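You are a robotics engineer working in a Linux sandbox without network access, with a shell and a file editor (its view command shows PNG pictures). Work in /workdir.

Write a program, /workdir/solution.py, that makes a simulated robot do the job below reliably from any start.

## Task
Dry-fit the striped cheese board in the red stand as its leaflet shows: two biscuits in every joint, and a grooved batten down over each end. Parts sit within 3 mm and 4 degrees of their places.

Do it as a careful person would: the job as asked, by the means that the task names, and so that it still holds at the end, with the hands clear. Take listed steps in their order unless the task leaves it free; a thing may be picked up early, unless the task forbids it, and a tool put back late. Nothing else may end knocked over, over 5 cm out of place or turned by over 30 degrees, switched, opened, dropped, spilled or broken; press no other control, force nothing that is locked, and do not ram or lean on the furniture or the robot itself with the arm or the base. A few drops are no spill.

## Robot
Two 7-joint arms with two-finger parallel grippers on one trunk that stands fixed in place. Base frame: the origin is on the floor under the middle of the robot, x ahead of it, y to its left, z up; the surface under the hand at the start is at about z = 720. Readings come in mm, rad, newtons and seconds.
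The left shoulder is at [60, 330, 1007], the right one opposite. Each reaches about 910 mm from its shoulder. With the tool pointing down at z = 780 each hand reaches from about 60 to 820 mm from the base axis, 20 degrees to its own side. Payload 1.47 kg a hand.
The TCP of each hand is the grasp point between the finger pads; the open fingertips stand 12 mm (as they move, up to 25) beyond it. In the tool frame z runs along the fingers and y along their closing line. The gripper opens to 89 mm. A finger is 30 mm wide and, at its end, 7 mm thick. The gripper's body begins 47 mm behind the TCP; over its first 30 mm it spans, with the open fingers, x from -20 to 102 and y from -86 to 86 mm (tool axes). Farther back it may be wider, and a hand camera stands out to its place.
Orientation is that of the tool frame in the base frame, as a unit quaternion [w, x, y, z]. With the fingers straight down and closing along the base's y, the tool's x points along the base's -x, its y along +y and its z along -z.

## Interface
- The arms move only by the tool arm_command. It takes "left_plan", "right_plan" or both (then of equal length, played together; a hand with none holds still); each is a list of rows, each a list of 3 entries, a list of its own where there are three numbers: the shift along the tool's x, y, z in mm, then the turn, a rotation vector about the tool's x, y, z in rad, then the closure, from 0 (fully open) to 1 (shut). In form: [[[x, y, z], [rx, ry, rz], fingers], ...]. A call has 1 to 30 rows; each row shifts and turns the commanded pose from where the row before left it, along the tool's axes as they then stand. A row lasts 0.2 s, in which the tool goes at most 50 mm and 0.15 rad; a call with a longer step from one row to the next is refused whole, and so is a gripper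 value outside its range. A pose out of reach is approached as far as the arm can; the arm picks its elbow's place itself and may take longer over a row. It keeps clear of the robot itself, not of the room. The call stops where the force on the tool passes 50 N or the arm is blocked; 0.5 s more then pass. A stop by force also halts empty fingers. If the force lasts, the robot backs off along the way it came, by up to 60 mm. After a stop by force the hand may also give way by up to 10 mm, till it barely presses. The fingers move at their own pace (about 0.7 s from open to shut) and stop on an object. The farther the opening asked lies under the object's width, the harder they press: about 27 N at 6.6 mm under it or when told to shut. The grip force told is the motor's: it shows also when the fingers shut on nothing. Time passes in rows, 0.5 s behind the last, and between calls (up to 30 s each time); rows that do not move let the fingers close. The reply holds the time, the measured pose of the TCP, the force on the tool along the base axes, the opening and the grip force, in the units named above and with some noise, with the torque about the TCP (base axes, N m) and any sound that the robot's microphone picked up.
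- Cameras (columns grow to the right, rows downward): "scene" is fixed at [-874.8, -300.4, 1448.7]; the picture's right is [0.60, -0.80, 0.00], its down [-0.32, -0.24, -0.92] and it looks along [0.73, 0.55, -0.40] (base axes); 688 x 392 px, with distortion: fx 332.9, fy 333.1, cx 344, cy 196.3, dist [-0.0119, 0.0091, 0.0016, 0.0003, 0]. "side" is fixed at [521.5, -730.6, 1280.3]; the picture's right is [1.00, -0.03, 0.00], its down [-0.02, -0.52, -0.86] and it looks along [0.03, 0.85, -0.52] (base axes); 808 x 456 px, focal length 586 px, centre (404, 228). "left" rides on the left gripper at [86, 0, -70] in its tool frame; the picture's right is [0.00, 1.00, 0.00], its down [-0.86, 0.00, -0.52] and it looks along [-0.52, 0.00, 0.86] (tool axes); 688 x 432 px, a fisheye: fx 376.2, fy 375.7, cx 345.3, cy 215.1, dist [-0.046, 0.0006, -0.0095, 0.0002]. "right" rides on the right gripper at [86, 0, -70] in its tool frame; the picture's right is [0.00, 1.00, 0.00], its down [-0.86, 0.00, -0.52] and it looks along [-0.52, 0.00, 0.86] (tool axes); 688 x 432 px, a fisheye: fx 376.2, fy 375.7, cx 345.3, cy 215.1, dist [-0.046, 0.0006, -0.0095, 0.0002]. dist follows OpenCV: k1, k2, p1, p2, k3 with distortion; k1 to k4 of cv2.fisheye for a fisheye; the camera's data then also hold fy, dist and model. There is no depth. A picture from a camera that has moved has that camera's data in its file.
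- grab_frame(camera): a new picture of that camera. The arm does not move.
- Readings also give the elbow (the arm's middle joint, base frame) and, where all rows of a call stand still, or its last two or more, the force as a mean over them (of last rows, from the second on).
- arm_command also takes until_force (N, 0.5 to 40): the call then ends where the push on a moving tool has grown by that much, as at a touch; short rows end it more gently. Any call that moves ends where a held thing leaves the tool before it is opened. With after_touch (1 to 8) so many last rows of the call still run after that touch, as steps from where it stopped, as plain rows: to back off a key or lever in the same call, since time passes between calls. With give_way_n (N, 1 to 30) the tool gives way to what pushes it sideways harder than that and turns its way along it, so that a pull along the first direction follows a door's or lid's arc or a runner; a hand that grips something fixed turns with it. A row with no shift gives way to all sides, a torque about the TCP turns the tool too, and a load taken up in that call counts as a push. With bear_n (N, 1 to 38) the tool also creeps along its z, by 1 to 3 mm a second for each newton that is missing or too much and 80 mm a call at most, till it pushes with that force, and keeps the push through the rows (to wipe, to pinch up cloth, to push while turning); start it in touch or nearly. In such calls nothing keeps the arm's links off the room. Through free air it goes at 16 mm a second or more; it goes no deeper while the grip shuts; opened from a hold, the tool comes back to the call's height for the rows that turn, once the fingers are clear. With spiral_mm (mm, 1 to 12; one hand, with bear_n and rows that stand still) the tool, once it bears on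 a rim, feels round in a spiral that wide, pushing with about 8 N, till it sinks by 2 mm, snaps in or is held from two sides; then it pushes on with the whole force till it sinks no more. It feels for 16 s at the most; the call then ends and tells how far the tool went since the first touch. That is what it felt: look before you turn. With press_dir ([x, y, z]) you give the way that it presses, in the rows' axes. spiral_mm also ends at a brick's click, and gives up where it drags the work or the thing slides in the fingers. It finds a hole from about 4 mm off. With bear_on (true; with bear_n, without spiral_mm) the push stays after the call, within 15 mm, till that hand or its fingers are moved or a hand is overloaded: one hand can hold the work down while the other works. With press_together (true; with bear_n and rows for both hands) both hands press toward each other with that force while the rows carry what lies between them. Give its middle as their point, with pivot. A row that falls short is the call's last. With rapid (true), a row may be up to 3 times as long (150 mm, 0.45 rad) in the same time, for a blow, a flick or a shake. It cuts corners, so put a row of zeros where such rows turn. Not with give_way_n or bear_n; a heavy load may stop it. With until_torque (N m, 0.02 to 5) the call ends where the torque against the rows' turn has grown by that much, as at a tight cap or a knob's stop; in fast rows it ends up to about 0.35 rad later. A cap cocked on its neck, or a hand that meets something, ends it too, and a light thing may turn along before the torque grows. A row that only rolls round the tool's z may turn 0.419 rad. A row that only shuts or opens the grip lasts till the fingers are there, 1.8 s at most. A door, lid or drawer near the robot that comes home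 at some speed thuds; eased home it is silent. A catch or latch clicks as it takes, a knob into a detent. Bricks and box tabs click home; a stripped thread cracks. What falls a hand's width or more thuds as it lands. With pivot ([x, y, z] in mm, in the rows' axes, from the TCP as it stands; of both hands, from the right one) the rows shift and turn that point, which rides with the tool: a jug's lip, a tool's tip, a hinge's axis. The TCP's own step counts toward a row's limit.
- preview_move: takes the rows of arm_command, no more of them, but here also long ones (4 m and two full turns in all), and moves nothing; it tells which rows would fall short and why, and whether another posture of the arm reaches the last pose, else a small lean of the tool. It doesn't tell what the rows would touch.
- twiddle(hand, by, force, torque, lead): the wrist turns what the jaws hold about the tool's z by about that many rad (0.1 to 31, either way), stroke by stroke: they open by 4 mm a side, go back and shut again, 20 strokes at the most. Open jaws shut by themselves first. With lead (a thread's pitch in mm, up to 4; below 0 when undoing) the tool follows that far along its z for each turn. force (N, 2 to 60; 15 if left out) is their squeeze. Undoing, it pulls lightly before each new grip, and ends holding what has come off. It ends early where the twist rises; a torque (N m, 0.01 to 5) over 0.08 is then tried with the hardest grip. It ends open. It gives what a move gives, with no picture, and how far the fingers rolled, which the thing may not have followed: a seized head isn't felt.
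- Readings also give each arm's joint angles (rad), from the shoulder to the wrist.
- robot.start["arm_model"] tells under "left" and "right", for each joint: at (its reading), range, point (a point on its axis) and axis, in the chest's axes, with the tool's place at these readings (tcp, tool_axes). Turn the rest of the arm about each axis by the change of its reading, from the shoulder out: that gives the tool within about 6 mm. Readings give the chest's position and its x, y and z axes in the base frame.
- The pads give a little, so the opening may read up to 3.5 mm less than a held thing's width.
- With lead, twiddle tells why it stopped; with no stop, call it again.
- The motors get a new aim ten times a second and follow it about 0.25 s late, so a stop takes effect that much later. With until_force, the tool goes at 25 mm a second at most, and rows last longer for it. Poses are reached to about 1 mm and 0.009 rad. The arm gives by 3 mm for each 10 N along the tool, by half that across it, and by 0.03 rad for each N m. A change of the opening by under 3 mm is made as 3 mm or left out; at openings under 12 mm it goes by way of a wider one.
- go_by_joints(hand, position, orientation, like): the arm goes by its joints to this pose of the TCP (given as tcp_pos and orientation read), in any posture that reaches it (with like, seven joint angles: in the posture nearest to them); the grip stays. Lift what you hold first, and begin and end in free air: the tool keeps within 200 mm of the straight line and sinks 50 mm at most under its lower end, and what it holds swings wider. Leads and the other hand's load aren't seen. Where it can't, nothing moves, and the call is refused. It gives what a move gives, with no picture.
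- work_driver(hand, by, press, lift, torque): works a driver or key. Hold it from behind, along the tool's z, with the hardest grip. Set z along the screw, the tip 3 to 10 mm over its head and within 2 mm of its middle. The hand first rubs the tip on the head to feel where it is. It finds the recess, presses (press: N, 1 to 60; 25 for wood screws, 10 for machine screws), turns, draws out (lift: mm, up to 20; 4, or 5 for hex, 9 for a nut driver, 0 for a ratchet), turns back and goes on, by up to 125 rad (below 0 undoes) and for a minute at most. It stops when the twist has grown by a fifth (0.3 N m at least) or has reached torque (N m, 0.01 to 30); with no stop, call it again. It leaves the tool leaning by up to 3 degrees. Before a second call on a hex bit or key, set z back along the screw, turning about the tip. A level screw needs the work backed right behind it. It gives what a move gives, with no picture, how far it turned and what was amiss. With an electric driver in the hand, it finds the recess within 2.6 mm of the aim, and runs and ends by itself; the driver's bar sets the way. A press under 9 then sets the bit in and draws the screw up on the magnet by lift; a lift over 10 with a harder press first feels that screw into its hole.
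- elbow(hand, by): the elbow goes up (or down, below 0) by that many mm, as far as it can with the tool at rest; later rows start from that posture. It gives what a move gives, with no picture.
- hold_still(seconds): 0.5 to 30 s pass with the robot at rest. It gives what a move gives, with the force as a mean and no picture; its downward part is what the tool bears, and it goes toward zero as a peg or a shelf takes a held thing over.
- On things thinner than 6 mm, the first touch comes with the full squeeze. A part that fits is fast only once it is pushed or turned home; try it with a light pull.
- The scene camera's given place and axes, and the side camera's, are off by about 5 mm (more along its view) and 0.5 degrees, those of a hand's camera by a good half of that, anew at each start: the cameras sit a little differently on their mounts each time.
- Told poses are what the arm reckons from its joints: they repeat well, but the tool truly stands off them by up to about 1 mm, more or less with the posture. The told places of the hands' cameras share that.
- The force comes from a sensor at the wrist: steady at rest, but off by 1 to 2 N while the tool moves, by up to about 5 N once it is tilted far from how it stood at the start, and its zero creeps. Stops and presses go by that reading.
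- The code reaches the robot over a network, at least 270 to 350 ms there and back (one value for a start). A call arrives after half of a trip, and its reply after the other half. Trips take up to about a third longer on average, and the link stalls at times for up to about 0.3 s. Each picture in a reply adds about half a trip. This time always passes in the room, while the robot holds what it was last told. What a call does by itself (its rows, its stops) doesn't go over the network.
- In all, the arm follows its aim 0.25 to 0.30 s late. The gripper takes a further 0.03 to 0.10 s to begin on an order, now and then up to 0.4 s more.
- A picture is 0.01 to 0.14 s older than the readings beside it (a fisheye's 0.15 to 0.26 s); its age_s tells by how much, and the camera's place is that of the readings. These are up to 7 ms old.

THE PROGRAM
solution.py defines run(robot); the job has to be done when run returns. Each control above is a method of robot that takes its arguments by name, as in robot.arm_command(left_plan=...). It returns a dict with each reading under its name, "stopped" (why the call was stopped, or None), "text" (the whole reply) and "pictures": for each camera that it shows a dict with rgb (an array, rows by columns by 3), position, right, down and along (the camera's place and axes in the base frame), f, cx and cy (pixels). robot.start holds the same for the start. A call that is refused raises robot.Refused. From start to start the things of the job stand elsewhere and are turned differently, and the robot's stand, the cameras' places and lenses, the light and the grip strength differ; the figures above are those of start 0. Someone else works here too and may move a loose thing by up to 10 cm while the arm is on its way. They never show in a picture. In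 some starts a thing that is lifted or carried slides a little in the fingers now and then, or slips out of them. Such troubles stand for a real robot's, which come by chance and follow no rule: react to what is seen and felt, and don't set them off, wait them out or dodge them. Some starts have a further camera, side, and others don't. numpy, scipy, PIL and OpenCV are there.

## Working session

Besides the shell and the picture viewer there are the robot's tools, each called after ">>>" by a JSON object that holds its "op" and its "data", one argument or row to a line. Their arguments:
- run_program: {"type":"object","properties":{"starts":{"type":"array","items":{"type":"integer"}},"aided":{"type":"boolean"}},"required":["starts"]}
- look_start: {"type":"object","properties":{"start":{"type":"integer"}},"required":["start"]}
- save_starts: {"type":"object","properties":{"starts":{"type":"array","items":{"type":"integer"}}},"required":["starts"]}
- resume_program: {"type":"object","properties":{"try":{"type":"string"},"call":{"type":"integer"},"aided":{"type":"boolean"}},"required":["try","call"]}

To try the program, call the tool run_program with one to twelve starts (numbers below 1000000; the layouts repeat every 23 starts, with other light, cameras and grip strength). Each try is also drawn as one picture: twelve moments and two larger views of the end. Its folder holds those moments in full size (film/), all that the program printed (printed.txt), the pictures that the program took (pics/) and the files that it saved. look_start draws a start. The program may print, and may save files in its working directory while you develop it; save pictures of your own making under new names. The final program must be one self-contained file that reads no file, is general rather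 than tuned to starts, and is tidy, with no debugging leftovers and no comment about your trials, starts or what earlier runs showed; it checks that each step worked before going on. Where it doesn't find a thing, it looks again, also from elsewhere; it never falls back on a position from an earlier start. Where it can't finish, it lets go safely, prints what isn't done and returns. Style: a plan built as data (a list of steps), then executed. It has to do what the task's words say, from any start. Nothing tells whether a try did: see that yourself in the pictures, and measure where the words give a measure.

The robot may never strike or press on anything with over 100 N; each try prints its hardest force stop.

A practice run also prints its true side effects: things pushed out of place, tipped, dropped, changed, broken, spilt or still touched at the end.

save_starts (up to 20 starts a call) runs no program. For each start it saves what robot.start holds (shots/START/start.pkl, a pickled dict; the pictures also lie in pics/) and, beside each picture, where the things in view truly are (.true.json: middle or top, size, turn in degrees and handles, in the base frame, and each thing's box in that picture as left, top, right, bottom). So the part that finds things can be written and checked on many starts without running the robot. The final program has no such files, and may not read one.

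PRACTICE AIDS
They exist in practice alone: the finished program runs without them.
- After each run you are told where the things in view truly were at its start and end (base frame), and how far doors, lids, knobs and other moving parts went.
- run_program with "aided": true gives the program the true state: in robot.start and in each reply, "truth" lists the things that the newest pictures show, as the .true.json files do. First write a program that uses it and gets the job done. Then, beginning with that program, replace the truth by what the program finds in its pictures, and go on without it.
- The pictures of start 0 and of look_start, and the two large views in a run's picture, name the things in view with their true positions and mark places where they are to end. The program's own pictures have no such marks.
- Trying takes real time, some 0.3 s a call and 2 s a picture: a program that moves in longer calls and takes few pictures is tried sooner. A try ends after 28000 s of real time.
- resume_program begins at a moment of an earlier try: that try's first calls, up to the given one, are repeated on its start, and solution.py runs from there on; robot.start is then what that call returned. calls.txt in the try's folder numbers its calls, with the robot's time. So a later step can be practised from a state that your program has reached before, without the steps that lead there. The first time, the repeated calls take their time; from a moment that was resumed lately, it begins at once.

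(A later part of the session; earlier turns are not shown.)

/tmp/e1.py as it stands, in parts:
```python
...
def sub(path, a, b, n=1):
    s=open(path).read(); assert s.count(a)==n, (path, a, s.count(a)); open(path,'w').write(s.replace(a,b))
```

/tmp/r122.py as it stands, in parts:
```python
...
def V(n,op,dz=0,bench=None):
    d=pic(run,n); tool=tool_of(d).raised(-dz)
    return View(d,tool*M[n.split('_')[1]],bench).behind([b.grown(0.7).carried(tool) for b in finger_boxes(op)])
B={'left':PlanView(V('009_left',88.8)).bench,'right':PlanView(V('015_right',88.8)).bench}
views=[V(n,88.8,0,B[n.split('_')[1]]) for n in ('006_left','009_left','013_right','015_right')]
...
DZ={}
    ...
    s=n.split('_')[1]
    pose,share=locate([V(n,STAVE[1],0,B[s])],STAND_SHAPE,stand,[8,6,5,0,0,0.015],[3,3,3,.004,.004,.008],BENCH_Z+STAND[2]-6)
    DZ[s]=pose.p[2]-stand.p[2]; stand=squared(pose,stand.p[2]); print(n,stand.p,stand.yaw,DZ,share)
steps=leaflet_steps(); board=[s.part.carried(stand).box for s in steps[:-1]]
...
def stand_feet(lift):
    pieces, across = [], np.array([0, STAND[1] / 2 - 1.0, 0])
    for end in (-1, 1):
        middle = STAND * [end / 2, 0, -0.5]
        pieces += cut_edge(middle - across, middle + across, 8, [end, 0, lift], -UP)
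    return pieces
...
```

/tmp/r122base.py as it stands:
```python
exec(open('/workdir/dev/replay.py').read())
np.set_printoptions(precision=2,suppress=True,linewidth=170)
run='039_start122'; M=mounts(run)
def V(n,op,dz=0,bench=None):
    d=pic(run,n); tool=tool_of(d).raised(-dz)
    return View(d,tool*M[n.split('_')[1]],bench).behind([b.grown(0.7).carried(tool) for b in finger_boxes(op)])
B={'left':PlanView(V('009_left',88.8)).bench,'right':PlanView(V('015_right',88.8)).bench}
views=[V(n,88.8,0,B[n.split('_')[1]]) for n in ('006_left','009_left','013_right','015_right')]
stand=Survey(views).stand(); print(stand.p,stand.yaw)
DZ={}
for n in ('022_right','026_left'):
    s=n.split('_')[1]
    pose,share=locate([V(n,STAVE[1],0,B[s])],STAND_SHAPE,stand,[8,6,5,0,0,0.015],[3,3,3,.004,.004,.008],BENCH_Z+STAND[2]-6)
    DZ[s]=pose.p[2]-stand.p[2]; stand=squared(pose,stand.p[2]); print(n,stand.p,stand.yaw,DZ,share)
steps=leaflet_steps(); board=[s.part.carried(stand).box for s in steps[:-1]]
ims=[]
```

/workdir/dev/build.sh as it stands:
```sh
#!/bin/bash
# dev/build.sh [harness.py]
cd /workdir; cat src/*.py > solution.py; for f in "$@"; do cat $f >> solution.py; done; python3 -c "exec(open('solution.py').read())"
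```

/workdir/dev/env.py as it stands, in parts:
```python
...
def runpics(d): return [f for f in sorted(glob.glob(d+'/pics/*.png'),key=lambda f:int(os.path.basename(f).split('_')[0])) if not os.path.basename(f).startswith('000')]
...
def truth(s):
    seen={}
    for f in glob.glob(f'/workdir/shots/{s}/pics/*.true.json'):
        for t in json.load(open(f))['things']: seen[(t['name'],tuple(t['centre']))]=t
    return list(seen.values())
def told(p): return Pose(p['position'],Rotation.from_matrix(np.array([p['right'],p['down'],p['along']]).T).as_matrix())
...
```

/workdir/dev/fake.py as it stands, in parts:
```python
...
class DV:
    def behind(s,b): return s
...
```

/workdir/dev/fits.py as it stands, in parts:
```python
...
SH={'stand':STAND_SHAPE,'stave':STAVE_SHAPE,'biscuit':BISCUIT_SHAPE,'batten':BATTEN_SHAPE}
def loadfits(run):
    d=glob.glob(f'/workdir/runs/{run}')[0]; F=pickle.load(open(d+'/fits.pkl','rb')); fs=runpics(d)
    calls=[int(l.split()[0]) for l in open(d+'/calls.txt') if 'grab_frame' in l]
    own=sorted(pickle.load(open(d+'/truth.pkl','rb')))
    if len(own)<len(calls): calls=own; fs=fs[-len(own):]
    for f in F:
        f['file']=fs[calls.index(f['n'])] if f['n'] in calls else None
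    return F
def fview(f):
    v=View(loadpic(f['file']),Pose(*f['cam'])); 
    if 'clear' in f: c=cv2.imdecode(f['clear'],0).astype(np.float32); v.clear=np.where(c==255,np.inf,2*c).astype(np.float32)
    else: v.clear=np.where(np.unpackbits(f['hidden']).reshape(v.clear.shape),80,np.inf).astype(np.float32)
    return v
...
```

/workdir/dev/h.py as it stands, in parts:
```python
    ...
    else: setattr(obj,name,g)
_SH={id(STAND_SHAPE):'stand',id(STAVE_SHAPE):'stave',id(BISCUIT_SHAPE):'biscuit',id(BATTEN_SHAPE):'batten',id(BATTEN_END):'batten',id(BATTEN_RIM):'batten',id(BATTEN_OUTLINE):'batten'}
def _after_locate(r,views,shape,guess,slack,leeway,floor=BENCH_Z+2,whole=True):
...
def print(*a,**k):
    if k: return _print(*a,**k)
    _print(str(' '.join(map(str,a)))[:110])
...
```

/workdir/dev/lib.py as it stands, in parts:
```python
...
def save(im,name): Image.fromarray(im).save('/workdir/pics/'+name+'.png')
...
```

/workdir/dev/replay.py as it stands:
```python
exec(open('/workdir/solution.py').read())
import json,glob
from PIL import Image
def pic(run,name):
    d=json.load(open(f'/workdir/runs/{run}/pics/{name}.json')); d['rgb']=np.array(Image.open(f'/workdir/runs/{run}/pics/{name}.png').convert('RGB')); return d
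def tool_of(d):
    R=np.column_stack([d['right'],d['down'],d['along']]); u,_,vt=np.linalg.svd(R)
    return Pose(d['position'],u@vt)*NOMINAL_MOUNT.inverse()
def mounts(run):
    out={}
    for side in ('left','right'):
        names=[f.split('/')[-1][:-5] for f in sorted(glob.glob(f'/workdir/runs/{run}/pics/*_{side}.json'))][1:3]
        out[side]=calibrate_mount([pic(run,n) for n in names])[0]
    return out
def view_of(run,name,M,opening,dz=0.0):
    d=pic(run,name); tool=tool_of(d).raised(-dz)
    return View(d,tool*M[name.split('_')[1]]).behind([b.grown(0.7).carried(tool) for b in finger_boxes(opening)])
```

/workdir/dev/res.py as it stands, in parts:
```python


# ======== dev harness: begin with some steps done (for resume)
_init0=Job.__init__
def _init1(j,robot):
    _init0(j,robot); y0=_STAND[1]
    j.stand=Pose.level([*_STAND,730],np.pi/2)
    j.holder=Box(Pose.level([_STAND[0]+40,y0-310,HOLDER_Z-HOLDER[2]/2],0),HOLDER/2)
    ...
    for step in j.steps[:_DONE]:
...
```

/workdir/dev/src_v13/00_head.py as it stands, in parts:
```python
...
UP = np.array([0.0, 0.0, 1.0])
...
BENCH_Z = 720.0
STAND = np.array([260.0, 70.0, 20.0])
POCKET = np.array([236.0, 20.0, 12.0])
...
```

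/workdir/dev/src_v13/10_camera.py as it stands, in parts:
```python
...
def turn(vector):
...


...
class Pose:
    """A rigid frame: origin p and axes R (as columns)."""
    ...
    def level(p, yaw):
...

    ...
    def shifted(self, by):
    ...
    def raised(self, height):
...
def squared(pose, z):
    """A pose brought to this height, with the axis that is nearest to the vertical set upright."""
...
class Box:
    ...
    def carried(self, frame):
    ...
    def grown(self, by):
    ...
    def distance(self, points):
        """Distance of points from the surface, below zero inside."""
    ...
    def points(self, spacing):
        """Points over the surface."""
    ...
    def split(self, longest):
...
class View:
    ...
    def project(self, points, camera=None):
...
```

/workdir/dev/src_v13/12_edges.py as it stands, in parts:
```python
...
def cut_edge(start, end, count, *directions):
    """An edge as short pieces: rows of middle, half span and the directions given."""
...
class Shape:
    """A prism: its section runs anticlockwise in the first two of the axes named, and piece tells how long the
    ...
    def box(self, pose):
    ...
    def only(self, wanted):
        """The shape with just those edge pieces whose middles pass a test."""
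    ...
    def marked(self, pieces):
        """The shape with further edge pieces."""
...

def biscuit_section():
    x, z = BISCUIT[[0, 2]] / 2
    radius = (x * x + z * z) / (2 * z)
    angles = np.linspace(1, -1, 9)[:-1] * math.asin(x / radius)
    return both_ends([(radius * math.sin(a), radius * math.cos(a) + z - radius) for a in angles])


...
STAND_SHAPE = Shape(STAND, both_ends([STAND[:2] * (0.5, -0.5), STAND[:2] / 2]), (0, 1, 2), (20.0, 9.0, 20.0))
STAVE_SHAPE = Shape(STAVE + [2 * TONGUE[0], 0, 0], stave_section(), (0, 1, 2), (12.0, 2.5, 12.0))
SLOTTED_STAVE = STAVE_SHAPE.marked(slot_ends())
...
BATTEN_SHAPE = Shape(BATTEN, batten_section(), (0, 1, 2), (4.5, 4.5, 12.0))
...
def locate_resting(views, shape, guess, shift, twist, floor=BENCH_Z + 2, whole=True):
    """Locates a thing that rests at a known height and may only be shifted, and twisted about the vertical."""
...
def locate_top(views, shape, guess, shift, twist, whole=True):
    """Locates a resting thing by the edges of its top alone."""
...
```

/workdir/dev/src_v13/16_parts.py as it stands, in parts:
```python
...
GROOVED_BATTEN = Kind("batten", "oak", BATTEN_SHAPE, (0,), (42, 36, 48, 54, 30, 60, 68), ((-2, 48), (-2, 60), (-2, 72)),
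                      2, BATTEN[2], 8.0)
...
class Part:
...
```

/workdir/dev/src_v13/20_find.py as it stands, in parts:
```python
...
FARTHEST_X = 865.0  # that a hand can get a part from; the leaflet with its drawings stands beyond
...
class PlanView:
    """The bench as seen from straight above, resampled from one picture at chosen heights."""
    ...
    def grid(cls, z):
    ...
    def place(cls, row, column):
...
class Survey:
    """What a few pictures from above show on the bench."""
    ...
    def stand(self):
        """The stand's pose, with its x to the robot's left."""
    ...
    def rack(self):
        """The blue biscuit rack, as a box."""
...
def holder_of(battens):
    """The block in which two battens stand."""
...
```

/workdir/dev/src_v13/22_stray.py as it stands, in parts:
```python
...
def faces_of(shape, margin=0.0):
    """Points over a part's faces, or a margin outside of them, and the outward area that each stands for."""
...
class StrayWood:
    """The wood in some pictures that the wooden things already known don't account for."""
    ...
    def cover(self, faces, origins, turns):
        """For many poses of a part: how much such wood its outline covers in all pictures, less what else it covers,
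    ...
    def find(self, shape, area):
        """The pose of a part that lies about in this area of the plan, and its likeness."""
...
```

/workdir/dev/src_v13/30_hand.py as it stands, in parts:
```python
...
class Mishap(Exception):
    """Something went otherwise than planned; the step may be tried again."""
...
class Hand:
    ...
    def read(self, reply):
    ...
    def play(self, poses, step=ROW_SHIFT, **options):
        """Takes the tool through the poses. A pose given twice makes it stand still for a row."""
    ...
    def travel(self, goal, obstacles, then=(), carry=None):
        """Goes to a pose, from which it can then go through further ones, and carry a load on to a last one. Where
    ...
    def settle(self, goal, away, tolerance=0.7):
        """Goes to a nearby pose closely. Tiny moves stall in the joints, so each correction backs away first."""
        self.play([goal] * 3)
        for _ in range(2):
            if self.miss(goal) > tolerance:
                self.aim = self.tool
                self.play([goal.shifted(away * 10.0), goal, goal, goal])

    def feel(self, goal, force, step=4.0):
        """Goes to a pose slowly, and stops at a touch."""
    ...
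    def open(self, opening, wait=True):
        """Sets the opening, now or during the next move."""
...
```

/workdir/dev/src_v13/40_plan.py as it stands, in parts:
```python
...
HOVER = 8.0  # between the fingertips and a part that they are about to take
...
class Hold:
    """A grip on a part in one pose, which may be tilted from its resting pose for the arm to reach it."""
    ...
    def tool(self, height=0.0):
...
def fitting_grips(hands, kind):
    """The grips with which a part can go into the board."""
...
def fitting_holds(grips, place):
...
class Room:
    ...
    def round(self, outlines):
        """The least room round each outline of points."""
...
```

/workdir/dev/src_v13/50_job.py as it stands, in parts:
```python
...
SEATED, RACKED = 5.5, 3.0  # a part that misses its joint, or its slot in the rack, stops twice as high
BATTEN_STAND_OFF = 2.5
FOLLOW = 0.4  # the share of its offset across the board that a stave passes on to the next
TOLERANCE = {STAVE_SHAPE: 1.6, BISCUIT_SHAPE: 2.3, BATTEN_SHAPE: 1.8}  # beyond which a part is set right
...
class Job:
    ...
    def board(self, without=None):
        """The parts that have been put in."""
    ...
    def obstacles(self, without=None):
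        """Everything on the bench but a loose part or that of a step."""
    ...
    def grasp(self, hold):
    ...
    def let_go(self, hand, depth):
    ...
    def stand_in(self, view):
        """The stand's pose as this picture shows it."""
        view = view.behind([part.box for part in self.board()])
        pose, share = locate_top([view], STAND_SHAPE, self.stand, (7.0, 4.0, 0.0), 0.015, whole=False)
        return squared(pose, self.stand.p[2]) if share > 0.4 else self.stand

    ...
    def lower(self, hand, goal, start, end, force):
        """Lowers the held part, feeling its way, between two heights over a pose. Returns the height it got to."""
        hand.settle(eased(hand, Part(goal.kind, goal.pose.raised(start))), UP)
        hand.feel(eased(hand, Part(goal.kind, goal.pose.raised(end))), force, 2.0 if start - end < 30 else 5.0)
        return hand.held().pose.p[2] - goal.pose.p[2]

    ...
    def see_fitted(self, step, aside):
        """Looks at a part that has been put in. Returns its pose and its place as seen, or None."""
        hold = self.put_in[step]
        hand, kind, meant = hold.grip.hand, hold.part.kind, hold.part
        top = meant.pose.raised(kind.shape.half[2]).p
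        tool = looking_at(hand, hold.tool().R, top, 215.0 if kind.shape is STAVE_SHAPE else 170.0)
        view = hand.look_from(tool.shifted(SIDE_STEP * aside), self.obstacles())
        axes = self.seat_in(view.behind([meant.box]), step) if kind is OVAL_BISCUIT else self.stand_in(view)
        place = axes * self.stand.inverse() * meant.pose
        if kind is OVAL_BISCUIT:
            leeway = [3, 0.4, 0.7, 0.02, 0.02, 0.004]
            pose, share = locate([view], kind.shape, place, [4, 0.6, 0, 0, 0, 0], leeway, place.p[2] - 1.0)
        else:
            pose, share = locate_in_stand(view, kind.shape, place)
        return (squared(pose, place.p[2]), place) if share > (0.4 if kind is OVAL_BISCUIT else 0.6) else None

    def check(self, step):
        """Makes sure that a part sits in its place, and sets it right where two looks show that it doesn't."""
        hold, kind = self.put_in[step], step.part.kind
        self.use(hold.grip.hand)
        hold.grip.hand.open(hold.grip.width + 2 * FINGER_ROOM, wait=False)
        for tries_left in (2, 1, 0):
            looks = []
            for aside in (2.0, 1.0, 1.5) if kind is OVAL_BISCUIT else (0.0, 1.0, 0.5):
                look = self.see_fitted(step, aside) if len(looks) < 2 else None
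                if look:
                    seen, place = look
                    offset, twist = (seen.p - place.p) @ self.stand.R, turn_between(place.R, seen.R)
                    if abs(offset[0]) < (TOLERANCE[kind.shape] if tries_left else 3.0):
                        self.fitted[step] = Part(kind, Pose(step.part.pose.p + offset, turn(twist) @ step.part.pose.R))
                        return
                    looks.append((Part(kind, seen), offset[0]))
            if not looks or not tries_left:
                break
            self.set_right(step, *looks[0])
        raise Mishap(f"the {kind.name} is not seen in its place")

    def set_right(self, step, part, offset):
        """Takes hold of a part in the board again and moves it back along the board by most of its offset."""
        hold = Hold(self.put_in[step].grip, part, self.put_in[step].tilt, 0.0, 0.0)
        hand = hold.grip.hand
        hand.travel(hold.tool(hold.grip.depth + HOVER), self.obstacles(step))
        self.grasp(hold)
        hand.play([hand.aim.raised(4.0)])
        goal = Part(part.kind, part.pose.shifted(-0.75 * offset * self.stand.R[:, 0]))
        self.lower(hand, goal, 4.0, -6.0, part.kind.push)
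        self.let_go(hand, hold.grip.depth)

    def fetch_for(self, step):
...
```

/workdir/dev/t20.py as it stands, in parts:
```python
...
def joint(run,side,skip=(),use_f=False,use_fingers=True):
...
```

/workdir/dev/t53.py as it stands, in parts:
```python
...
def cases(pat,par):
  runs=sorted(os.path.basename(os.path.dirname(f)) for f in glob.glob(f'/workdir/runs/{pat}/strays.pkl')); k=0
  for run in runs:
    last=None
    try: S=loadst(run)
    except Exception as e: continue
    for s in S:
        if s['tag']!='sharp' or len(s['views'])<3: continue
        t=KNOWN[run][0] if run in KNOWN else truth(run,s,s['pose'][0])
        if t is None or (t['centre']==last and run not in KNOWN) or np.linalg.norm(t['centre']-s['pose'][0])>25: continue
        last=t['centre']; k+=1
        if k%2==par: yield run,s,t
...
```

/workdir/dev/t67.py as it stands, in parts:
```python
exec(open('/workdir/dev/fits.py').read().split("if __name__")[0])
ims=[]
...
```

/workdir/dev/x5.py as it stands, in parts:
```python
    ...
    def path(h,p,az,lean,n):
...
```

```bash
cd /workdir; cat > /tmp/e14.py <<'E'
exec(open('/tmp/e1.py').read())
e='/workdir/src/12_edges.py'; j='/workdir/src/50_job.py'; h='/workdir/src/30_hand.py'
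sub(e,'''def biscuit_section():''','''def stand_feet():
    """The edge pieces at the foot of the stand's ends, in sight even from nearly straight above."""
    pieces, across = [], np.array([0, STAND[1] / 2 - 1.0, 0])
    for end in (-1, 1):
        middle = STAND * [end / 2, 0, -0.5]
        pieces += cut_edge(middle - across, middle + across, 8, [end, 0, 0.12], -UP)
    return pieces


def biscuit_section():''')
sub(e,'''STAVE_SHAPE = Shape(''','''STAND_RIM = STAND_SHAPE.only(lambda x, y, z: z > STAND[2] / 2 - 1).marked(stand_feet())
STAVE_SHAPE = Shape(''')
sub(j,'''locate_top([view], STAND_SHAPE, self.stand, (7.0, 4.0, 0.0), 0.015, whole=False)''','''locate_resting([view], STAND_RIM, self.stand, (7.0, 4.0, 0.0), 0.015, BENCH_Z - 5.0, whole=False)''')
sub(j,'''return (squared(pose, place.p[2]), place) if share''','''return (squared(pose, pose.p[2]), place) if share''')
sub(j,'''                    if abs(offset[0]) < (TOLERANCE[kind.shape] if tries_left else 3.0):
                        self.fitted[step] = Part(kind, Pose(step.part.pose.p + offset, turn(twist) @ step.part.pose.R))
                        return
                    looks.append((Part(kind, seen), offset[0]))
            if not looks or not tries_left:
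                break
            self.set_right(step, *looks[0])
        raise Mishap(f"the {kind.name} is not seen in its place")

    def set_right(self, step, part, offset):
        """Takes hold of a part in the board again and moves it back along the board by most of its offset."""
        hold = Hold(self.put_in[step].grip, part, self.put_in[step].tilt, 0.0, 0.0)
        hand = hold.grip.hand
        hand.travel(hold.tool(hold.grip.depth + HOVER), self.obstacles(step))
        self.grasp(hold)
        hand.play([hand.aim.raised(4.0)])
        goal = Part(part.kind, part.pose.shifted(-0.75 * offset * self.stand.R[:, 0]))
        self.lower(hand, goal, 4.0, -6.0, part.kind.push)
        self.let_go(hand, hold.grip.depth)
''','''                    if abs(offset[0]) < (TOLERANCE[kind.shape] if tries_left else 3.0) and offset[2] < TOO_HIGH:
                        pose = Pose(step.part.pose.p + offset * [1, 1, 0], turn(twist) @ step.part.pose.R)
                        self.fitted[step] = Part(kind, pose)
                        return
                    looks.append((Part(kind, squared(seen, place.p[2])), offset))
            if looks and all(offset[2] > TOO_HIGH for _, offset in looks):
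                self.take_again(step, Part(kind, place.raised(POCKET[2])))
                del self.put_in[step]
                raise Mishap(f"the {kind.name} stands too high")
            if not looks or not tries_left:
                break
            self.set_right(step, *looks[0])
        raise Mishap(f"the {kind.name} is not seen in its place")

    def take_again(self, step, part):
        """Grips a part in the board as it was held when it went in."""
        hold = replace(self.put_in[step], part=part)
        hold.grip.hand.travel(hold.tool(hold.grip.depth + HOVER), self.obstacles(step))
        self.grasp(hold)
        return hold.grip

    def set_right(self, step, part, offset):
        """Moves a part back along the board by most of its offset, without lifting it out of its joint."""
        grip = self.take_again(step, part)
        hand = grip.hand
        goal = hand.tool.shifted(-0.75 * offset[0] * self.stand.R[:, 0])
        hand.play([hand.aim.raised(5.0)])
        hand.settle(goal.raised(2.0), UP * 5.0)
        hand.feel(goal.raised(-6.0), part.kind.push, 2.0)
        self.let_go(hand, grip.depth)
''')
sub(j,'''BATTEN_STAND_OFF = 2.5''','''TOO_HIGH = 3.0  # as a picture from above tells it, which plays heights down
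BATTEN_STAND_OFF = 2.5''')
sub(j,'''goal.pose.raised(start))), UP)''','''goal.pose.raised(start))), UP * 10.0)''')
sub(h,'''goal.shifted(away * 10.0)''','''goal.shifted(away)''')
E
python3 /tmp/e14.py; sed -n 14,62p src/40_plan.py; cat dev/inj.py | head -40
```

```text
class Grip:
    hand: Hand
    tool: Pose  # in the part's axes
    width: float  # 0 for a push with shut fingers
    depth: float
    cost: float


@dataclass(eq=False)
class Hold:
    """A grip on a part in one pose, which may be tilted from its resting pose for the arm to reach it."""
    grip: Grip
    part: Part
    tilt: float
    lift: float
    cost: float

    def tool(self, height=0.0):
        tool = tilted(self.part, self.tilt) * self.grip.tool
        return tool.shifted(way_up(self.part, tool) * height)

    @property
    def opening(self):
        tipping = self.part.free * STAVE[2] * abs(math.sin(math.radians(self.tilt)))
        return self.grip.width and self.grip.width + 2 * FINGER_ROOM + tipping

    def stretch(self):
        """Of the arm, at the part or straight up from it."""
        heights = 0.0, max(self.lift, self.grip.depth + HOVER)
        return max(self.grip.hand.stretch(self.tool(height)) for height in heights)

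    def is_clear(self, obstacles):
        hull = Hull(self.opening)
        return all(self.grip.hand.clearance(self.tool(height), hull, obstacles) >= 0
                   for height in np.linspace(0, self.lift, 4))


def tilted(part, degrees):
    """A part's pose when it is tilted about the edge by which it rests or enters its joint."""
    if not degrees:
        return part.pose
    half, angle = part.kind.shape.half, math.radians(degrees)
    pivot, R = np.array([half[0] - 4.0, 0, -half[2]]), turn(np.eye(3)[part.kind.slack_axis] * angle)
    return part.pose * Pose(pivot - R @ pivot + UP * half[1] * abs(math.sin(angle)), R)


def way_up(part, tool):
    """The direction in which a part is lifted: along the finger pads, unless something guides it."""
    return unit(UP - tool.R[2, 1] * tool.R[:, 1]) if part.free else UP


# ======== dev harness: drop injection
_INJ={'left':None,'right':None,'n':0,'done':set()}
def _arm(r,j,hold):
    pass
def _before_take(j,hold):
    i=_INJ['i']; rng=_INJ['rng']
    p=_PROB(i,hold.part.kind) if (i not in _INJ['done'] and not hold.part.fallen) else 0.0
    _INJ['pending']=(hold.grip.hand,int(rng.integers(*_ROWS)),i) if rng.random()<p else None
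_wrap(Job,'take',None,_before_take)
class _Inj:
    def __init__(s,r): s._r=r; s.start=r.start; s.Refused=r.Refused
    def __getattr__(s,name): return getattr(s._r,name)
    def arm_command(s,**k):
        P=_INJ.get('pending')
        if P and P[0].load and P[0].side+'_plan' in k:
            hand,n,i=P; key=hand.side+'_plan'; rows=k[key]
            if 'until_force' in k: _INJ['pending']=None
            elif n>=len(rows): _INJ['pending']=(hand,n-len(rows),i)
            else:
                _INJ['pending']=None; _INJ['done'].add(i); c=1-(hand.grip_width+10)/89
                d=s._r.arm_command(**{key:(rows[:n]+[[a,b,c] for a,b,_ in rows[n:n+3]]+[[[0,0,0],[0,0,0],c]])[:30]})
                d=s._r.arm_command(**{key:[[[0,0,0],[0,0,0],1.0]]}); _N['call']+=1
                _log('INJECTED',hand.load.kind.name,d[hand.side+'_tcp_pos']); d['stopped']='injected'
                return d
        return s._r.arm_command(**k)
_run2=run
class _Stop(Exception): pass
def _maybe_stop(j,step):
    if j.steps.index(step)>=_LAST: raise _Stop()
_fit0=Job.fit
def _fit1(j,step):
    _INJ['i']=j.steps.index(step); _maybe_stop(j,step)
    if _ONLY is None or _INJ['i'] in _ONLY: _fit0(j,step)
Job.fit=_fit1
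def run(robot):
    _INJ['rng']=np.random.default_rng(int(abs(robot.start['left_tcp_pos'][0]*1000+robot.start['pictures']['scene']['position'][0]*77))+_SEED)
    _run2(_Inj(robot))
```

```bash
cd /workdir; dev/build.sh; sed -n '/^class StrayWood/,/def likeness/p' src/22_stray.py | head -48; cp /tmp/r122base.py /tmp/r122.py; cat >> /tmp/r122.py <<'E'
vs=[V(n,88.8,DZ[n.split('_')[1]],B[n.split('_')[1]]).behind(board) for n in "347_right 349_right 353_left 355_left 357_left 360_left 363_right 365_right".split()]
sv=Survey(views); rack=sv.rack()
b2=Part(GROOVED_BATTEN,Pose.level([800,-210,811],math.pi/2)); holder=holder_of([b2,Part(GROOVED_BATTEN,Pose.level([730,-210,811],math.pi/2))])
fix=[STAND_SHAPE.box(stand),rack,holder]
area=cv2.morphologyEx((sv.bare|Survey(vs).bare).astype(np.uint8),cv2.MORPH_CLOSE,np.ones((41,41),np.uint8))>0
area=(area|np.any([b.distance(PlanView.grid(b.pose.p[2]))<30 for b in fix],axis=0))&(PlanView.X<FARTHEST_X)[:,None]
for g in (0,6,12):
    w=StrayWood(vs,board+[b2.box,holder,board[-1].grown(g)],fix+board+[b2.box],[Box(stand.raised((STAND[2]-POCKET[2])/2),POCKET/2)])
    p,l=w.find(BATTEN_SHAPE,area); print(g,p and (p.p,p.R[:,2]),l)
E
python3 /tmp/r122.py | tail -3
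```

```text
class StrayWood:
    """The wood in some pictures that the wooden things already known don't account for."""

    def __init__(self, views, wooden, solids, hollows):
        self.views, self.maps = [view.behind(wooden) for view in views], []
        self.solids, self.hollows = solids, hollows
        for view in views:
            r, b = np.moveaxis(chroma(cv2.GaussianBlur(view.rgb, (0, 0), 0.7)) - chroma(view.bench), -1, 0)
            wood = ramp(r - b, 0.1, 0.25) * (1.0 - MATERIALS["red"](r, b, None))
            wood = cv2.medianBlur((2 * wood - 1).astype(np.float32), 3)
            known = view.behind([box.grown(2.5) for box in wooden]).clear
            self.maps.append(np.where(np.isinf(known), wood, 0.0).astype(np.float32))

    def evidence(self, points):
        """For each picture: 1 where it shows such wood, -1 where it shows none, 0 where it can't tell."""
        return [cv2.remap(image, view.project(points).astype(np.float32), None, cv2.INTER_LINEAR)
                for view, image in zip(self.views, self.maps)]

    def lumps(self, area):
        """The points of each space that such wood may fill, over this area of the plan and down to near the bench."""
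        grid = np.stack([PlanView.grid(BENCH_Z + height)[::2, ::2] for height in np.arange(2.0, 180.0, 5.0)])
        evidence = np.array([self.evidence(level) for level in grid])
        filled = (evidence.min(1) > -0.3) & ((evidence > 0.3).sum(1) >= 2) & area[::2, ::2]
        labels, _ = label(filled, np.ones((3, 3, 3)))
        lumps = [grid[labels == k] for k in np.unique(labels[:9])[1:]]
        return sorted([lump for lump in lumps if len(lump) >= 12], key=len)[-8:]

    def sunk(self, points):
        """For each set of points, how deep it reaches into the bench or something on it."""
        middle = points.mean((0, 1))
        radius = np.linalg.norm(points - middle, axis=-1).max()
        solids, hollows = ([box for box in boxes if box.distance(middle) < radius]
                           for boxes in (self.solids, self.hollows))
        depth = np.max([BENCH_Z - points[..., 2], *[-box.distance(points) for box in solids]], axis=0)
        return np.min([depth, *[box.distance(points) for box in hollows]], axis=0).max(1, initial=0.0)

    def cover(self, faces, origins, turns):
        """For many poses of a part: how much such wood its outline covers in all pictures, less what else it covers,
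        how much of it the pictures can tell, and the points of its faces."""
        points, areas = (np.einsum("nij,mj->nmi", turns, vectors) for vectors in faces)
        points += origins[:, None]
        cover, told = 0.0, 0.0
        for view, evidence in zip(self.views, self.evidence(points)):
            sight = view.camera.p - points
            area = np.maximum(np.sum(areas * sight, axis=-1), 0.0) / np.linalg.norm(sight, axis=-1)
            cover, told = cover + np.sum(area * evidence, axis=1), told + np.sum(area * np.abs(evidence), axis=1)
        return cover, told, points

0 (array([726.3 , 121.24, 733.76]), array([ 0.02, -1.  , -0.04])) 0.708214670424422
6 (array([726.76,  94.65, 743.17]), array([ 0.05, -0.99, -0.09])) 0.7293444426405267
12 (array([727.8 ,  93.34, 736.88]), array([ 0.06, -1.  , -0.02])) 0.6143570903081077
```

```bash
cd /workdir; sed -n '/def cover/,$p' src/22_stray.py | sed -n '14,80p'; cat >> /tmp/r122.py <<'E'
w=StrayWood(vs,board+[b2.box,holder],fix+board+[b2.box],[Box(stand.raised((STAND[2]-POCKET[2])/2),POCKET/2)])
ims=[]
for v,m in zip(vs,w.maps):
    u=v.project(stand.p+[0,0,50]).astype(int); im=v.rgb.copy(); im[m>0.3]=[0,255,255]
    im=cv2.copyMakeBorder(im,200,200,200,200,0)
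    if 0<u[0]<688: ims.append(cv2.resize(im[u[1]+100:u[1]+300,u[0]+80:u[0]+320],None,fx=1.6,fy=1.6).astype(np.uint8))
ims+=[ims[0]*0]*(-len(ims)%4)
Image.fromarray(np.vstack([np.hstack(ims[i:i+4]) for i in range(0,len(ims),4)])).save('/workdir/pics/m.png')
E
sed -i 's/^for g in (0,6,12):/for g in ():/' /tmp/r122.py; python3 /tmp/r122.py >/dev/null
```

```text
        """Moves and turns a part till it best covers the wood. Returns its pose and the area covered."""
        rng, faces = np.random.default_rng(0), faces_of(shape)
        lengthwise = shape.half == shape.half.max()
        spreads = [*np.where(lengthwise, 2.0, 1.0) * spread, *np.where(lengthwise, 0.25, 0.12)]
        mean, scatter = np.zeros(6), np.diag(np.square(spreads))
        for _ in range(14):
            steps = rng.multivariate_normal(mean, scatter, 100)
            cover, told, points = self.cover(faces, guess.to_base(steps[:, :3]), guess.R @ turn(steps[:, 3:]))
            cover -= 0.05 * told * self.sunk(points[:, ::3])
            best = np.argsort(-cover)[:16]
            scatter = 0.3 * scatter + 0.7 * (steps[best] - mean).T @ (steps[best] - mean) / len(best)
            mean = steps[best].mean(0)
        return guess.nudged(mean), cover.max()

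    def likeness(self, shape, pose):
        """1 where there is such wood all over a part's outline and none round it."""
        cover, told, _ = self.cover(faces_of(shape), pose.p[None], pose.R[None])
        wide_cover, wide_told, _ = self.cover(faces_of(shape, 8.0), pose.p[None], pose.R[None])
        return (cover / (told + 50.0) - (wide_cover - cover) / (wide_told - told + 50.0)).item() / 2

    def fit_rolled(self, shape, guess, spread):
        """The best fit for any roll about the part's length."""
        along = np.eye(3)[shape.half.argmax()]
        return best_fit(self.fit(shape, guess * Pose(R=turn(along * roll)), spread) for roll in ALL_YAWS[::15])

    def find(self, shape, area):
        """The pose of a part that lies about in this area of the plan, and its likeness."""
        fits = [(None, 0.0)]
        for lump in self.lumps(area):
            middle = lump.mean(0)
            along = np.linalg.eigh(np.cov((lump - middle).T))[1][:, -1]
            if 0.4 < np.ptp(lump @ along) / (2 * shape.half.max()) < 2.0:
                own_axes = np.roll(np.eye(3), -shape.half.argmax(), axis=0)[:2]
                R = Rotation.align_vectors([along, UP], own_axes, [100, 1])[0]
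                pose, _ = self.fit_rolled(shape, Pose(middle, R.as_matrix()), 6.0)
                fits.append((pose, self.likeness(shape, pose)))
        return best_fit(fits)

    def level_fits(self, shape, rough):
        """The poses near a rough one in which a part lies squarely on the bench, the rack or the stand."""
        along = shape.half == shape.half.max()
        for z, roll in itertools.product(BENCH_Z + np.array([0.0, RACK[2], STAND[2]]), (0, math.pi / 2)):
            pose = laid_level(shape, rough * Pose(R=turn(along * roll)), z)
            if abs(pose.p[2] - rough.p[2]) < 8.0:
                yield squared(locate_resting(self.views, shape, pose, 5.0, 0.06, z + 1.0)[0], pose.p[2])

    def sharpened(self, shape, rough):
        """A rough pose moved onto the edges in the pictures."""
        def merit(pose):
            sunk = self.sunk(pose.to_base(faces_of(shape)[0])[None]).item()
            return mean_edge_strength(self.views, shape, pose) * self.likeness(shape, pose) / (1 + (sunk / 4.0) ** 2)

        rolls = (0, 22, -22, 45, -45, 67, -67, 90) if shape is BATTEN_OUTLINE else (0, 25, -25, 50, -50)
        fits = [(pose, merit(pose)) for pose in (rough, *rolled_fits(self.views, shape, rough, rolls, 4.0, 3.0))]
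        return best_fit(fits + [(pose, 1.1 * merit(pose)) for pose in self.level_fits(shape, best_fit(fits)[0])])[0]


def laid_level(shape, pose, z):
    """A part's pose if it lay squarely on a top at this height."""
    return squared(pose, z + shape.half[np.abs(pose.R[2]).argmax()])


def right_way_round(views, part):
    """Of the poses with the same outline, the one that has the part's slots or groove where the pictures show them."""
    marked = {GROOVED_BATTEN: (GROOVE_LINES, 2), BOTTOM_STAVE: (SLOT_LINES, 0), TOP_STAVE: (SLOT_LINES * [1, 1, -1], 0)}
    if part.kind not in marked:
        return part.pose
```

View /workdir/pics/m.png

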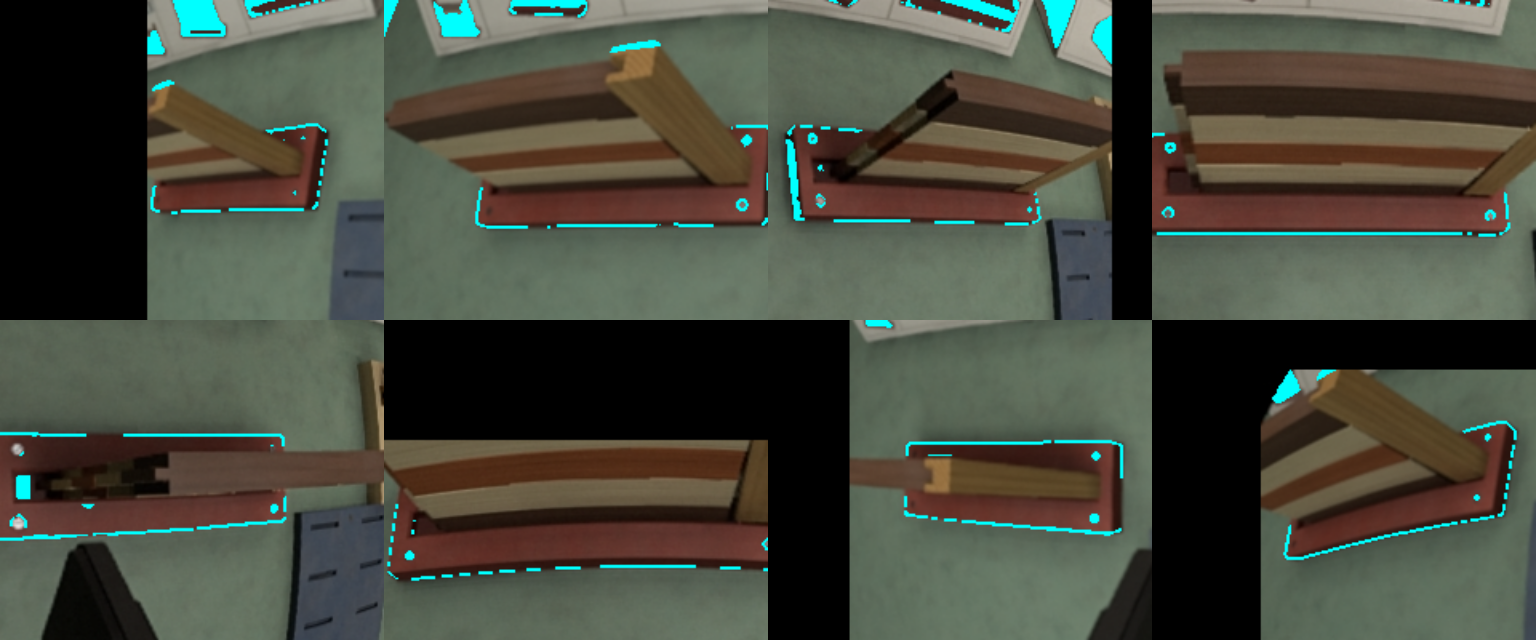

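```bash
cd /workdir; cat > /tmp/ph.py <<'E'
import sys; sys.argv=['x']; __name__='m'
exec(open('/workdir/dev/fits.py').read())
def share(w,shape,pose):
    faces=faces_of(shape); cover,told,points=w.cover(faces,pose.p[None],pose.R[None])
    areas=faces[1]@pose.R.T; sight=w.views[0].camera.p-points[0]
    one=np.mean([np.sum(np.maximum(np.sum(areas*(v.camera.p-points[0]),-1),0)/np.linalg.norm(v.camera.p-points[0],axis=-1)) for v in w.views])
    return cover.item()/one,told.item()/one,one
rows=[]
for d in sorted(glob.glob('/workdir/runs/0[34][0-9]_*')):
    if not os.path.exists(d+'/strays.pkl'): continue
    S=[s for s in pickle.load(open(d+'/strays.pkl','rb')) if s['tag']=='find' and s['pose'] and s['q']>0.45]
    if not S: continue
    fs=runpics(d); calls=[int(l.split()[0]) for l in open(d+'/calls.txt') if 'grab_frame' in l]
    own=sorted(pickle.load(open(d+'/truth.pkl','rb')))
    if len(own)<len(calls): calls=own; fs=fs[-len(own):]
    for s in S:
        try: vs=[fview(dict(v,file=fs[calls.index(v['n'])])) for v in s['views']]
        except Exception: continue
        for v,o in zip(vs,s['views']): v.bench=o['bench']
        w=StrayWood(vs,[Box(Pose(p,R),h) for p,R,h in s['wooden']],[],[]); p=Pose(*s['pose'])
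        rows.append((s['shape'],d.split('/')[-1],s['call'],len(vs),round(s['q'],2),*np.round(share(w,SH[s['shape']],p),2),p.p.round()))
for k in ('biscuit','stave','batten'):
    Q=sorted([r for r in rows if r[0]==k],key=lambda r:r[5]); print(k,len(Q),'median cover',np.median([r[5] for r in Q]))
    for r in Q[:7]: print('  ',*r[1:])
E
python3 /tmp/ph.py; cp /tmp/r122.py /tmp/r122b.py; sed -i 's/^for g in ():/for g in (0,):/; s/; print(g,p and.*/; print(l,share(w,BATTEN_SHAPE,p))/' /tmp/r122b.py; sed -n '/^def share/,/return cover/p' /tmp/ph.py > /tmp/sh.py; sed -i '1a exec(open("/tmp/sh.py").read())' /tmp/r122b.py; sed -i 's/pose,share=locate/pose,sh_=locate/; s/DZ,share)/DZ)/' /tmp/r122b.py; python3 /tmp/r122b.py | tail -1
```

```text
biscuit 31 median cover 1.61
   035_start74 217 8 0.97 -1.02 1.02 363.69 [760.  49. 735.]
   036_start82 178 8 0.87 -1.01 1.01 357.25 [762.  40. 729.]
   041_start122 278 8 0.99 -0.71 5.3 342.98 [584.  19. 732.]
   041_start122 238 8 0.99 -0.66 5.36 346.58 [584.  19. 732.]
   032_start57 270 8 1.03 -0.28 5.16 373.85 [559. -28. 732.]
   036_start91 220 8 1.02 0.81 6.54 281.52 [ 613. -224.  743.]
   036_start82 199 8 0.83 0.88 7.72 755.91 [674. -36. 723.]
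stave 11 median cover 3.61
   031_start54 74 8 0.97 0.11 2.48 4976.64 [718.  21. 739.]
   036_start85 295 8 1.17 1.03 5.46 6519.44 [660. 361. 730.]
   036_start85 258 8 1.17 1.09 5.32 6543.73 [661. 360. 730.]
   031_start59 78 8 0.98 1.85 7.45 6099.35 [665.  44. 730.]
   031_start59 109 4 1.25 3.38 3.47 6086.3 [573. 124. 730.]
   031_start54 127 4 1.07 3.61 3.88 6357.75 [579. 269. 730.]
   036_start85 303 4 1.21 3.68 3.91 6557.18 [660. 359. 730.]
batten 68 median cover 0.73
   032_start65 667 8 1.08 -0.97 7.01 3093.14 [614.   1. 805.]
   032_start65 435 8 1.08 -0.91 6.81 3098.24 [610.   1. 805.]
   032_start65 616 8 1.09 -0.91 6.99 3090.41 [615.   1. 805.]
   032_start65 715 8 1.11 -0.91 6.97 3113.12 [614.   1. 805.]
   032_start65 483 8 1.1 -0.85 7.07 3043.02 [614.   1. 805.]
   032_start65 562 8 1.11 -0.85 6.99 3093.3 [615.   1. 805.]
   035_start78 326 8 0.88 -0.39 5.06 4602.66 [ 835. -197.  734.]
0.708214670424422 (np.float64(0.018285818339217687), np.float64(0.027135922789569934), np.float64(3671.799991749818))
```

```bash
cd /workdir; cat > /tmp/e15.py <<'E'
exec(open('/tmp/e1.py').read())
sub('/workdir/src/22_stray.py','''        """1 where there is such wood all over a part's outline and none round it."""
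        cover, told, _ = self.cover(faces_of(shape), pose.p[None], pose.R[None])
        wide_cover, wide_told, _ = self.cover(faces_of(shape, 8.0), pose.p[None], pose.R[None])
        return (cover / (told + 50.0) - (wide_cover - cover) / (wide_told - told + 50.0)).item() / 2
''','''        """1 where there is such wood all over a part's outline and none round it. Of that outline, the pictures have
        to show at least half as much as a single free view would."""
        faces = faces_of(shape)
        cover, told, _ = self.cover(faces, pose.p[None], pose.R[None])
        wide_cover, wide_told, _ = self.cover(faces_of(shape, 8.0), pose.p[None], pose.R[None])
        inside = cover / np.maximum(told + 50.0, np.linalg.norm(faces[1], axis=1).sum() / 8)
        return (inside - (wide_cover - cover) / (wide_told - told + 50.0)).item() / 2
''')
E
python3 /tmp/e15.py; dev/build.sh; python3 /tmp/r122b.py | tail -1; grep -n "def faces_of" -A14 src/22_stray.py
cat > dev/rcfg.py <<'E'
_STAND=(725,100); _DONE=13
_init2=Job.__init__
def _init3(j,robot):
    _init2(j,robot); step=j.steps[13]; place=step.part.carried(j.stand)
    j.put_in[step]=min(fitting_holds(fitting_grips(j.hands[1:],place.kind),place),key=lambda h:h.cost+h.grip.cost)
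Job.__init__=_init3
E
dev/build.sh dev/h.py dev/res.py dev/rcfg.py
```

```text
0.5038070075197856 (np.float64(0.004596131901055777), np.float64(0.00583282735665736), np.float64(4232.481070235549))
3:def faces_of(shape, margin=0.0):
4-    """Points over a part's faces, or a margin outside of them, and the outward area that each stands for."""
5-    points, areas, half = [], [], shape.half + margin
6-    counts = np.clip(np.round(half / 2.5), 2, 14).astype(int)
7-    for axis, way in itertools.product(range(3), (1, -1)):
8-        lines = [[way] if k == axis else (np.arange(n) + 0.5) * 2 / n - 1 for k, n in enumerate(counts)]
9-        face = np.stack(np.meshgrid(*lines), -1).reshape(-1, 3) * half
10-        points += list(face)
11-        areas += [np.eye(3)[axis] * way * 4 * half.prod() / half[axis] / len(face)] * len(face)
12-    points, areas = np.array(points), np.array(areas)
13-    if shape is BISCUIT_SHAPE:
14-        taper = 1 - (points[:, 0] / half[0]) ** 2
15-        points[:, 2], areas[:, :2] = points[:, 2] * taper, areas[:, :2] * taper[:, None]
16-    return points, areas
17-
```

>>> {"op": "resume_program", "data": {
  "try": "039_start122",
  "call": 295
}}

```text
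start 122: the program ran to its end; ended at 595 s after 23 calls; force stops 0; side effects: none; picture: runs/042_start122/film.png
truly, at the start (base frame, mm): tongued walnut stave middle [822.0, 215.0, 737.0], turned 90.0 degrees; tongued maple stave middle [611.0, 363.0, 737.0], turned -5.0 degrees; tongued cherry stave middle [583.0, 74.0, 737.0], turned 75.0 degrees; tongued maple stave middle [645.0, 291.0, 737.0], turned -163.0 degrees; tongued walnut stave middle [724.0, 446.0, 737.0], turned 0.0 degrees; oval beech biscuit middle [549.0, -96.0, 737.0], turned -90.0 degrees; oval beech biscuit middle [593.0, -96.0, 737.0], turned -90.0 degrees; oval beech biscuit middle [637.0, -96.0, 737.0], turned -90.0 degrees; oval beech biscuit middle [681.0, -96.0, 737.0], turned -90.0 degrees; oval beech biscuit middle [549.0, -184.0, 737.0], turned -90.0 degrees; oval beech biscuit middle [593.0, -184.0, 737.0], turned -90.0 degrees; oval beech biscuit middle [637.0, -184.0, 737.0], turned -90.0 degrees; oval beech biscuit middle [681.0, -184.0, 737.0], turned -90.0 degrees; grooved oak batten middle [730.0, -210.0, 811.0], turned -90.0 degrees; grooved oak batten middle [800.0, -210.0, 811.0], turned -90.0 degrees; brown mailer front wall middle [550.0, -670.0, 721.0], turned to 0.0 degrees (shut 90.0, open 0.0)
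truly, at the end (base frame, mm): tongued walnut stave middle [725.0, 102.0, 745.0], turned 90.0 degrees; tongued maple stave middle [725.0, 102.0, 847.0], turned -90.0 degrees; tongued cherry stave middle [725.0, 102.0, 813.0], turned 90.0 degrees; tongued maple stave middle [725.0, 102.0, 779.0], turned 90.0 degrees; tongued walnut stave middle [726.0, 104.0, 881.0], turned -90.0 degrees; grooved oak batten middle [726.0, -3.0, 824.0], turned -89.0 degrees; grooved oak batten middle [800.0, -210.0, 811.0], turned -90.0 degrees; cheese board leaflet middle [969.0, 149.0, 853.0], turned -91.0 degrees; mailer leaflet middle [982.0, -360.0, 853.0], turned -90.0 degrees
truly, parts that move: brown mailer front wall turns from 90 (shut) to 0 (open) degrees: 0 at the start, 0 to 0 on the way, 0 at the end; brown mailer left inner wall turns from 90 (shut) to 0 (open) degrees: 0 at the start, 0 to 0 on the way, 0 at the end; brown mailer left front ear turns from 90 (shut) to 0 (open) degrees: -0 at the start, -0 to -0 on the way, -0 at the end; brown mailer left outer wall turns from 90 (shut) to 0 (open) degrees: -0 at the start, -0 to -0 on the way, -0 at the end; brown mailer left back ear turns from 90 (shut) to 0 (open) degrees: 0 at the start, 0 to 0 on the way, 0 at the end; brown mailer left lid wing turns from 90 (shut) to 0 (open) degrees: 0 at the start, 0 to 0 on the way, 0 at the end; brown mailer back wall turns from 90 (shut) to 0 (open) degrees: -0 at the start, -0 to -0 on the way, -0 at the end; brown mailer lid turns from 90 (shut) to 0 (open) degrees: -0 at the start, -0 to -0 on the way, -0 at the end
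lf.stand, (7.0, 4.0, 0.0), 0.015, BENCH_Z - 5.0, whole=False)
                  ~~~~~~~~~~~~~~^^^^^^^^^^^^^^^^
calls 23 t 593.9
```

```bash
cd /workdir; tail -14 runs/042_start122/log.txt | cut -c1-170
```

```text
                                                                                     ~~~~~~~~~~~~~^^^^^^
  File "solution.py", line 2177, in stand_in
    pose, share = locate_resting([view], STAND_RIM, self.stand, (7.0, 4.0, 0.0), 0.015, BENCH_Z - 5.0, whole=False)
                  ~~~~~~~~~~~~~~^^^^^^^^^^^^^^^^^^^^^^^^^^^^^^^^^^^^^^^^^^^^^^^^^^^^^^^^^^^^^^^^^^^^^^^^^^^^^^^^^^^
  File "solution.py", line 433, in locate_resting
    return locate(views, shape, guess, slack, leeway, floor, whole)
  File "solution.py", line 2408, in g
    if after: after(r,*a,**k)
              ~~~~~^^^^^^^^^^
  File "solution.py", line 2419, in _after_locate
    _log('      fit',_SH[id(shape)],'pic',getattr(v,'n',None),_d(r[0],guess),'q%.2f'%r[1],tr)
                     ~~~^^^^^^^^^^^
KeyError: 139637546954064
```

```bash
cd /workdir; sed -i "s/^_SH={id(STAND_SHAPE):'stand',/_SH={id(STAND_SHAPE):'stand',id(STAND_RIM):'stand',/" dev/h.py; dev/build.sh dev/h.py dev/res.py dev/rcfg.py
```

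```text
(no output)
```

>>> {"op": "resume_program", "data": {
  "try": "039_start122",
  "call": 295
}}

```text
start 122: the program ran to its end; ended at 613 s after 29 calls; force stops 0; side effects: cheese batten0 is still touched; picture: runs/043_start122/film.png
truly, at the start (base frame, mm): tongued walnut stave middle [822.0, 215.0, 737.0], turned 90.0 degrees; tongued maple stave middle [611.0, 363.0, 737.0], turned -5.0 degrees; tongued cherry stave middle [583.0, 74.0, 737.0], turned 75.0 degrees; tongued maple stave middle [645.0, 291.0, 737.0], turned -163.0 degrees; tongued walnut stave middle [724.0, 446.0, 737.0], turned 0.0 degrees; oval beech biscuit middle [549.0, -96.0, 737.0], turned -90.0 degrees; oval beech biscuit middle [593.0, -96.0, 737.0], turned -90.0 degrees; oval beech biscuit middle [637.0, -96.0, 737.0], turned -90.0 degrees; oval beech biscuit middle [681.0, -96.0, 737.0], turned -90.0 degrees; oval beech biscuit middle [549.0, -184.0, 737.0], turned -90.0 degrees; oval beech biscuit middle [593.0, -184.0, 737.0], turned -90.0 degrees; oval beech biscuit middle [637.0, -184.0, 737.0], turned -90.0 degrees; oval beech biscuit middle [681.0, -184.0, 737.0], turned -90.0 degrees; grooved oak batten middle [730.0, -210.0, 811.0], turned -90.0 degrees; grooved oak batten middle [800.0, -210.0, 811.0], turned -90.0 degrees; brown mailer front wall middle [550.0, -670.0, 721.0], turned to 0.0 degrees (shut 90.0, open 0.0)
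truly, at the end (base frame, mm): tongued walnut stave middle [725.0, 102.0, 745.0], turned 90.0 degrees; tongued maple stave middle [725.0, 102.0, 847.0], turned -90.0 degrees; tongued cherry stave middle [725.0, 102.0, 813.0], turned 90.0 degrees; tongued maple stave middle [725.0, 102.0, 779.0], turned 90.0 degrees; tongued walnut stave middle [725.0, 104.0, 881.0], turned -90.0 degrees; grooved oak batten middle [723.0, -4.0, 1014.0], turned -91.0 degrees; grooved oak batten middle [800.0, -210.0, 811.0], turned -90.0 degrees; cheese board leaflet middle [969.0, 149.0, 853.0], turned -91.0 degrees
truly, parts that move: brown mailer front wall turns from 90 (shut) to 0 (open) degrees: 0 at the start, 0 to 0 on the way, 0 at the end; brown mailer left inner wall turns from 90 (shut) to 0 (open) degrees: 0 at the start, 0 to 0 on the way, 0 at the end; brown mailer left front ear turns from 90 (shut) to 0 (open) degrees: -0 at the start, -0 to -0 on the way, -0 at the end; brown mailer left outer wall turns from 90 (shut) to 0 (open) degrees: -0 at the start, -0 to -0 on the way, -0 at the end; brown mailer left back ear turns from 90 (shut) to 0 (open) degrees: 0 at the start, 0 to 0 on the way, 0 at the end; brown mailer left lid wing turns from 90 (shut) to 0 (open) degrees: 0 at the start, 0 to 0 on the way, 0 at the end; brown mailer back wall turns from 90 (shut) to 0 (open) degrees: -0 at the start, -0 to -0 on the way, -0 at the end; brown mailer lid turns from 90 (shut) to 0 (open) degrees: -0 at the start, -0 to -0 on the way, -0 at the end
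fit right batten: the batten stands too high
", line 2404, in g
    try: r=f(*a,**k)
           ~^^^^^^^^
  File "solution.py", line 2036, in put_back
    
calls 29 t 612.4
```

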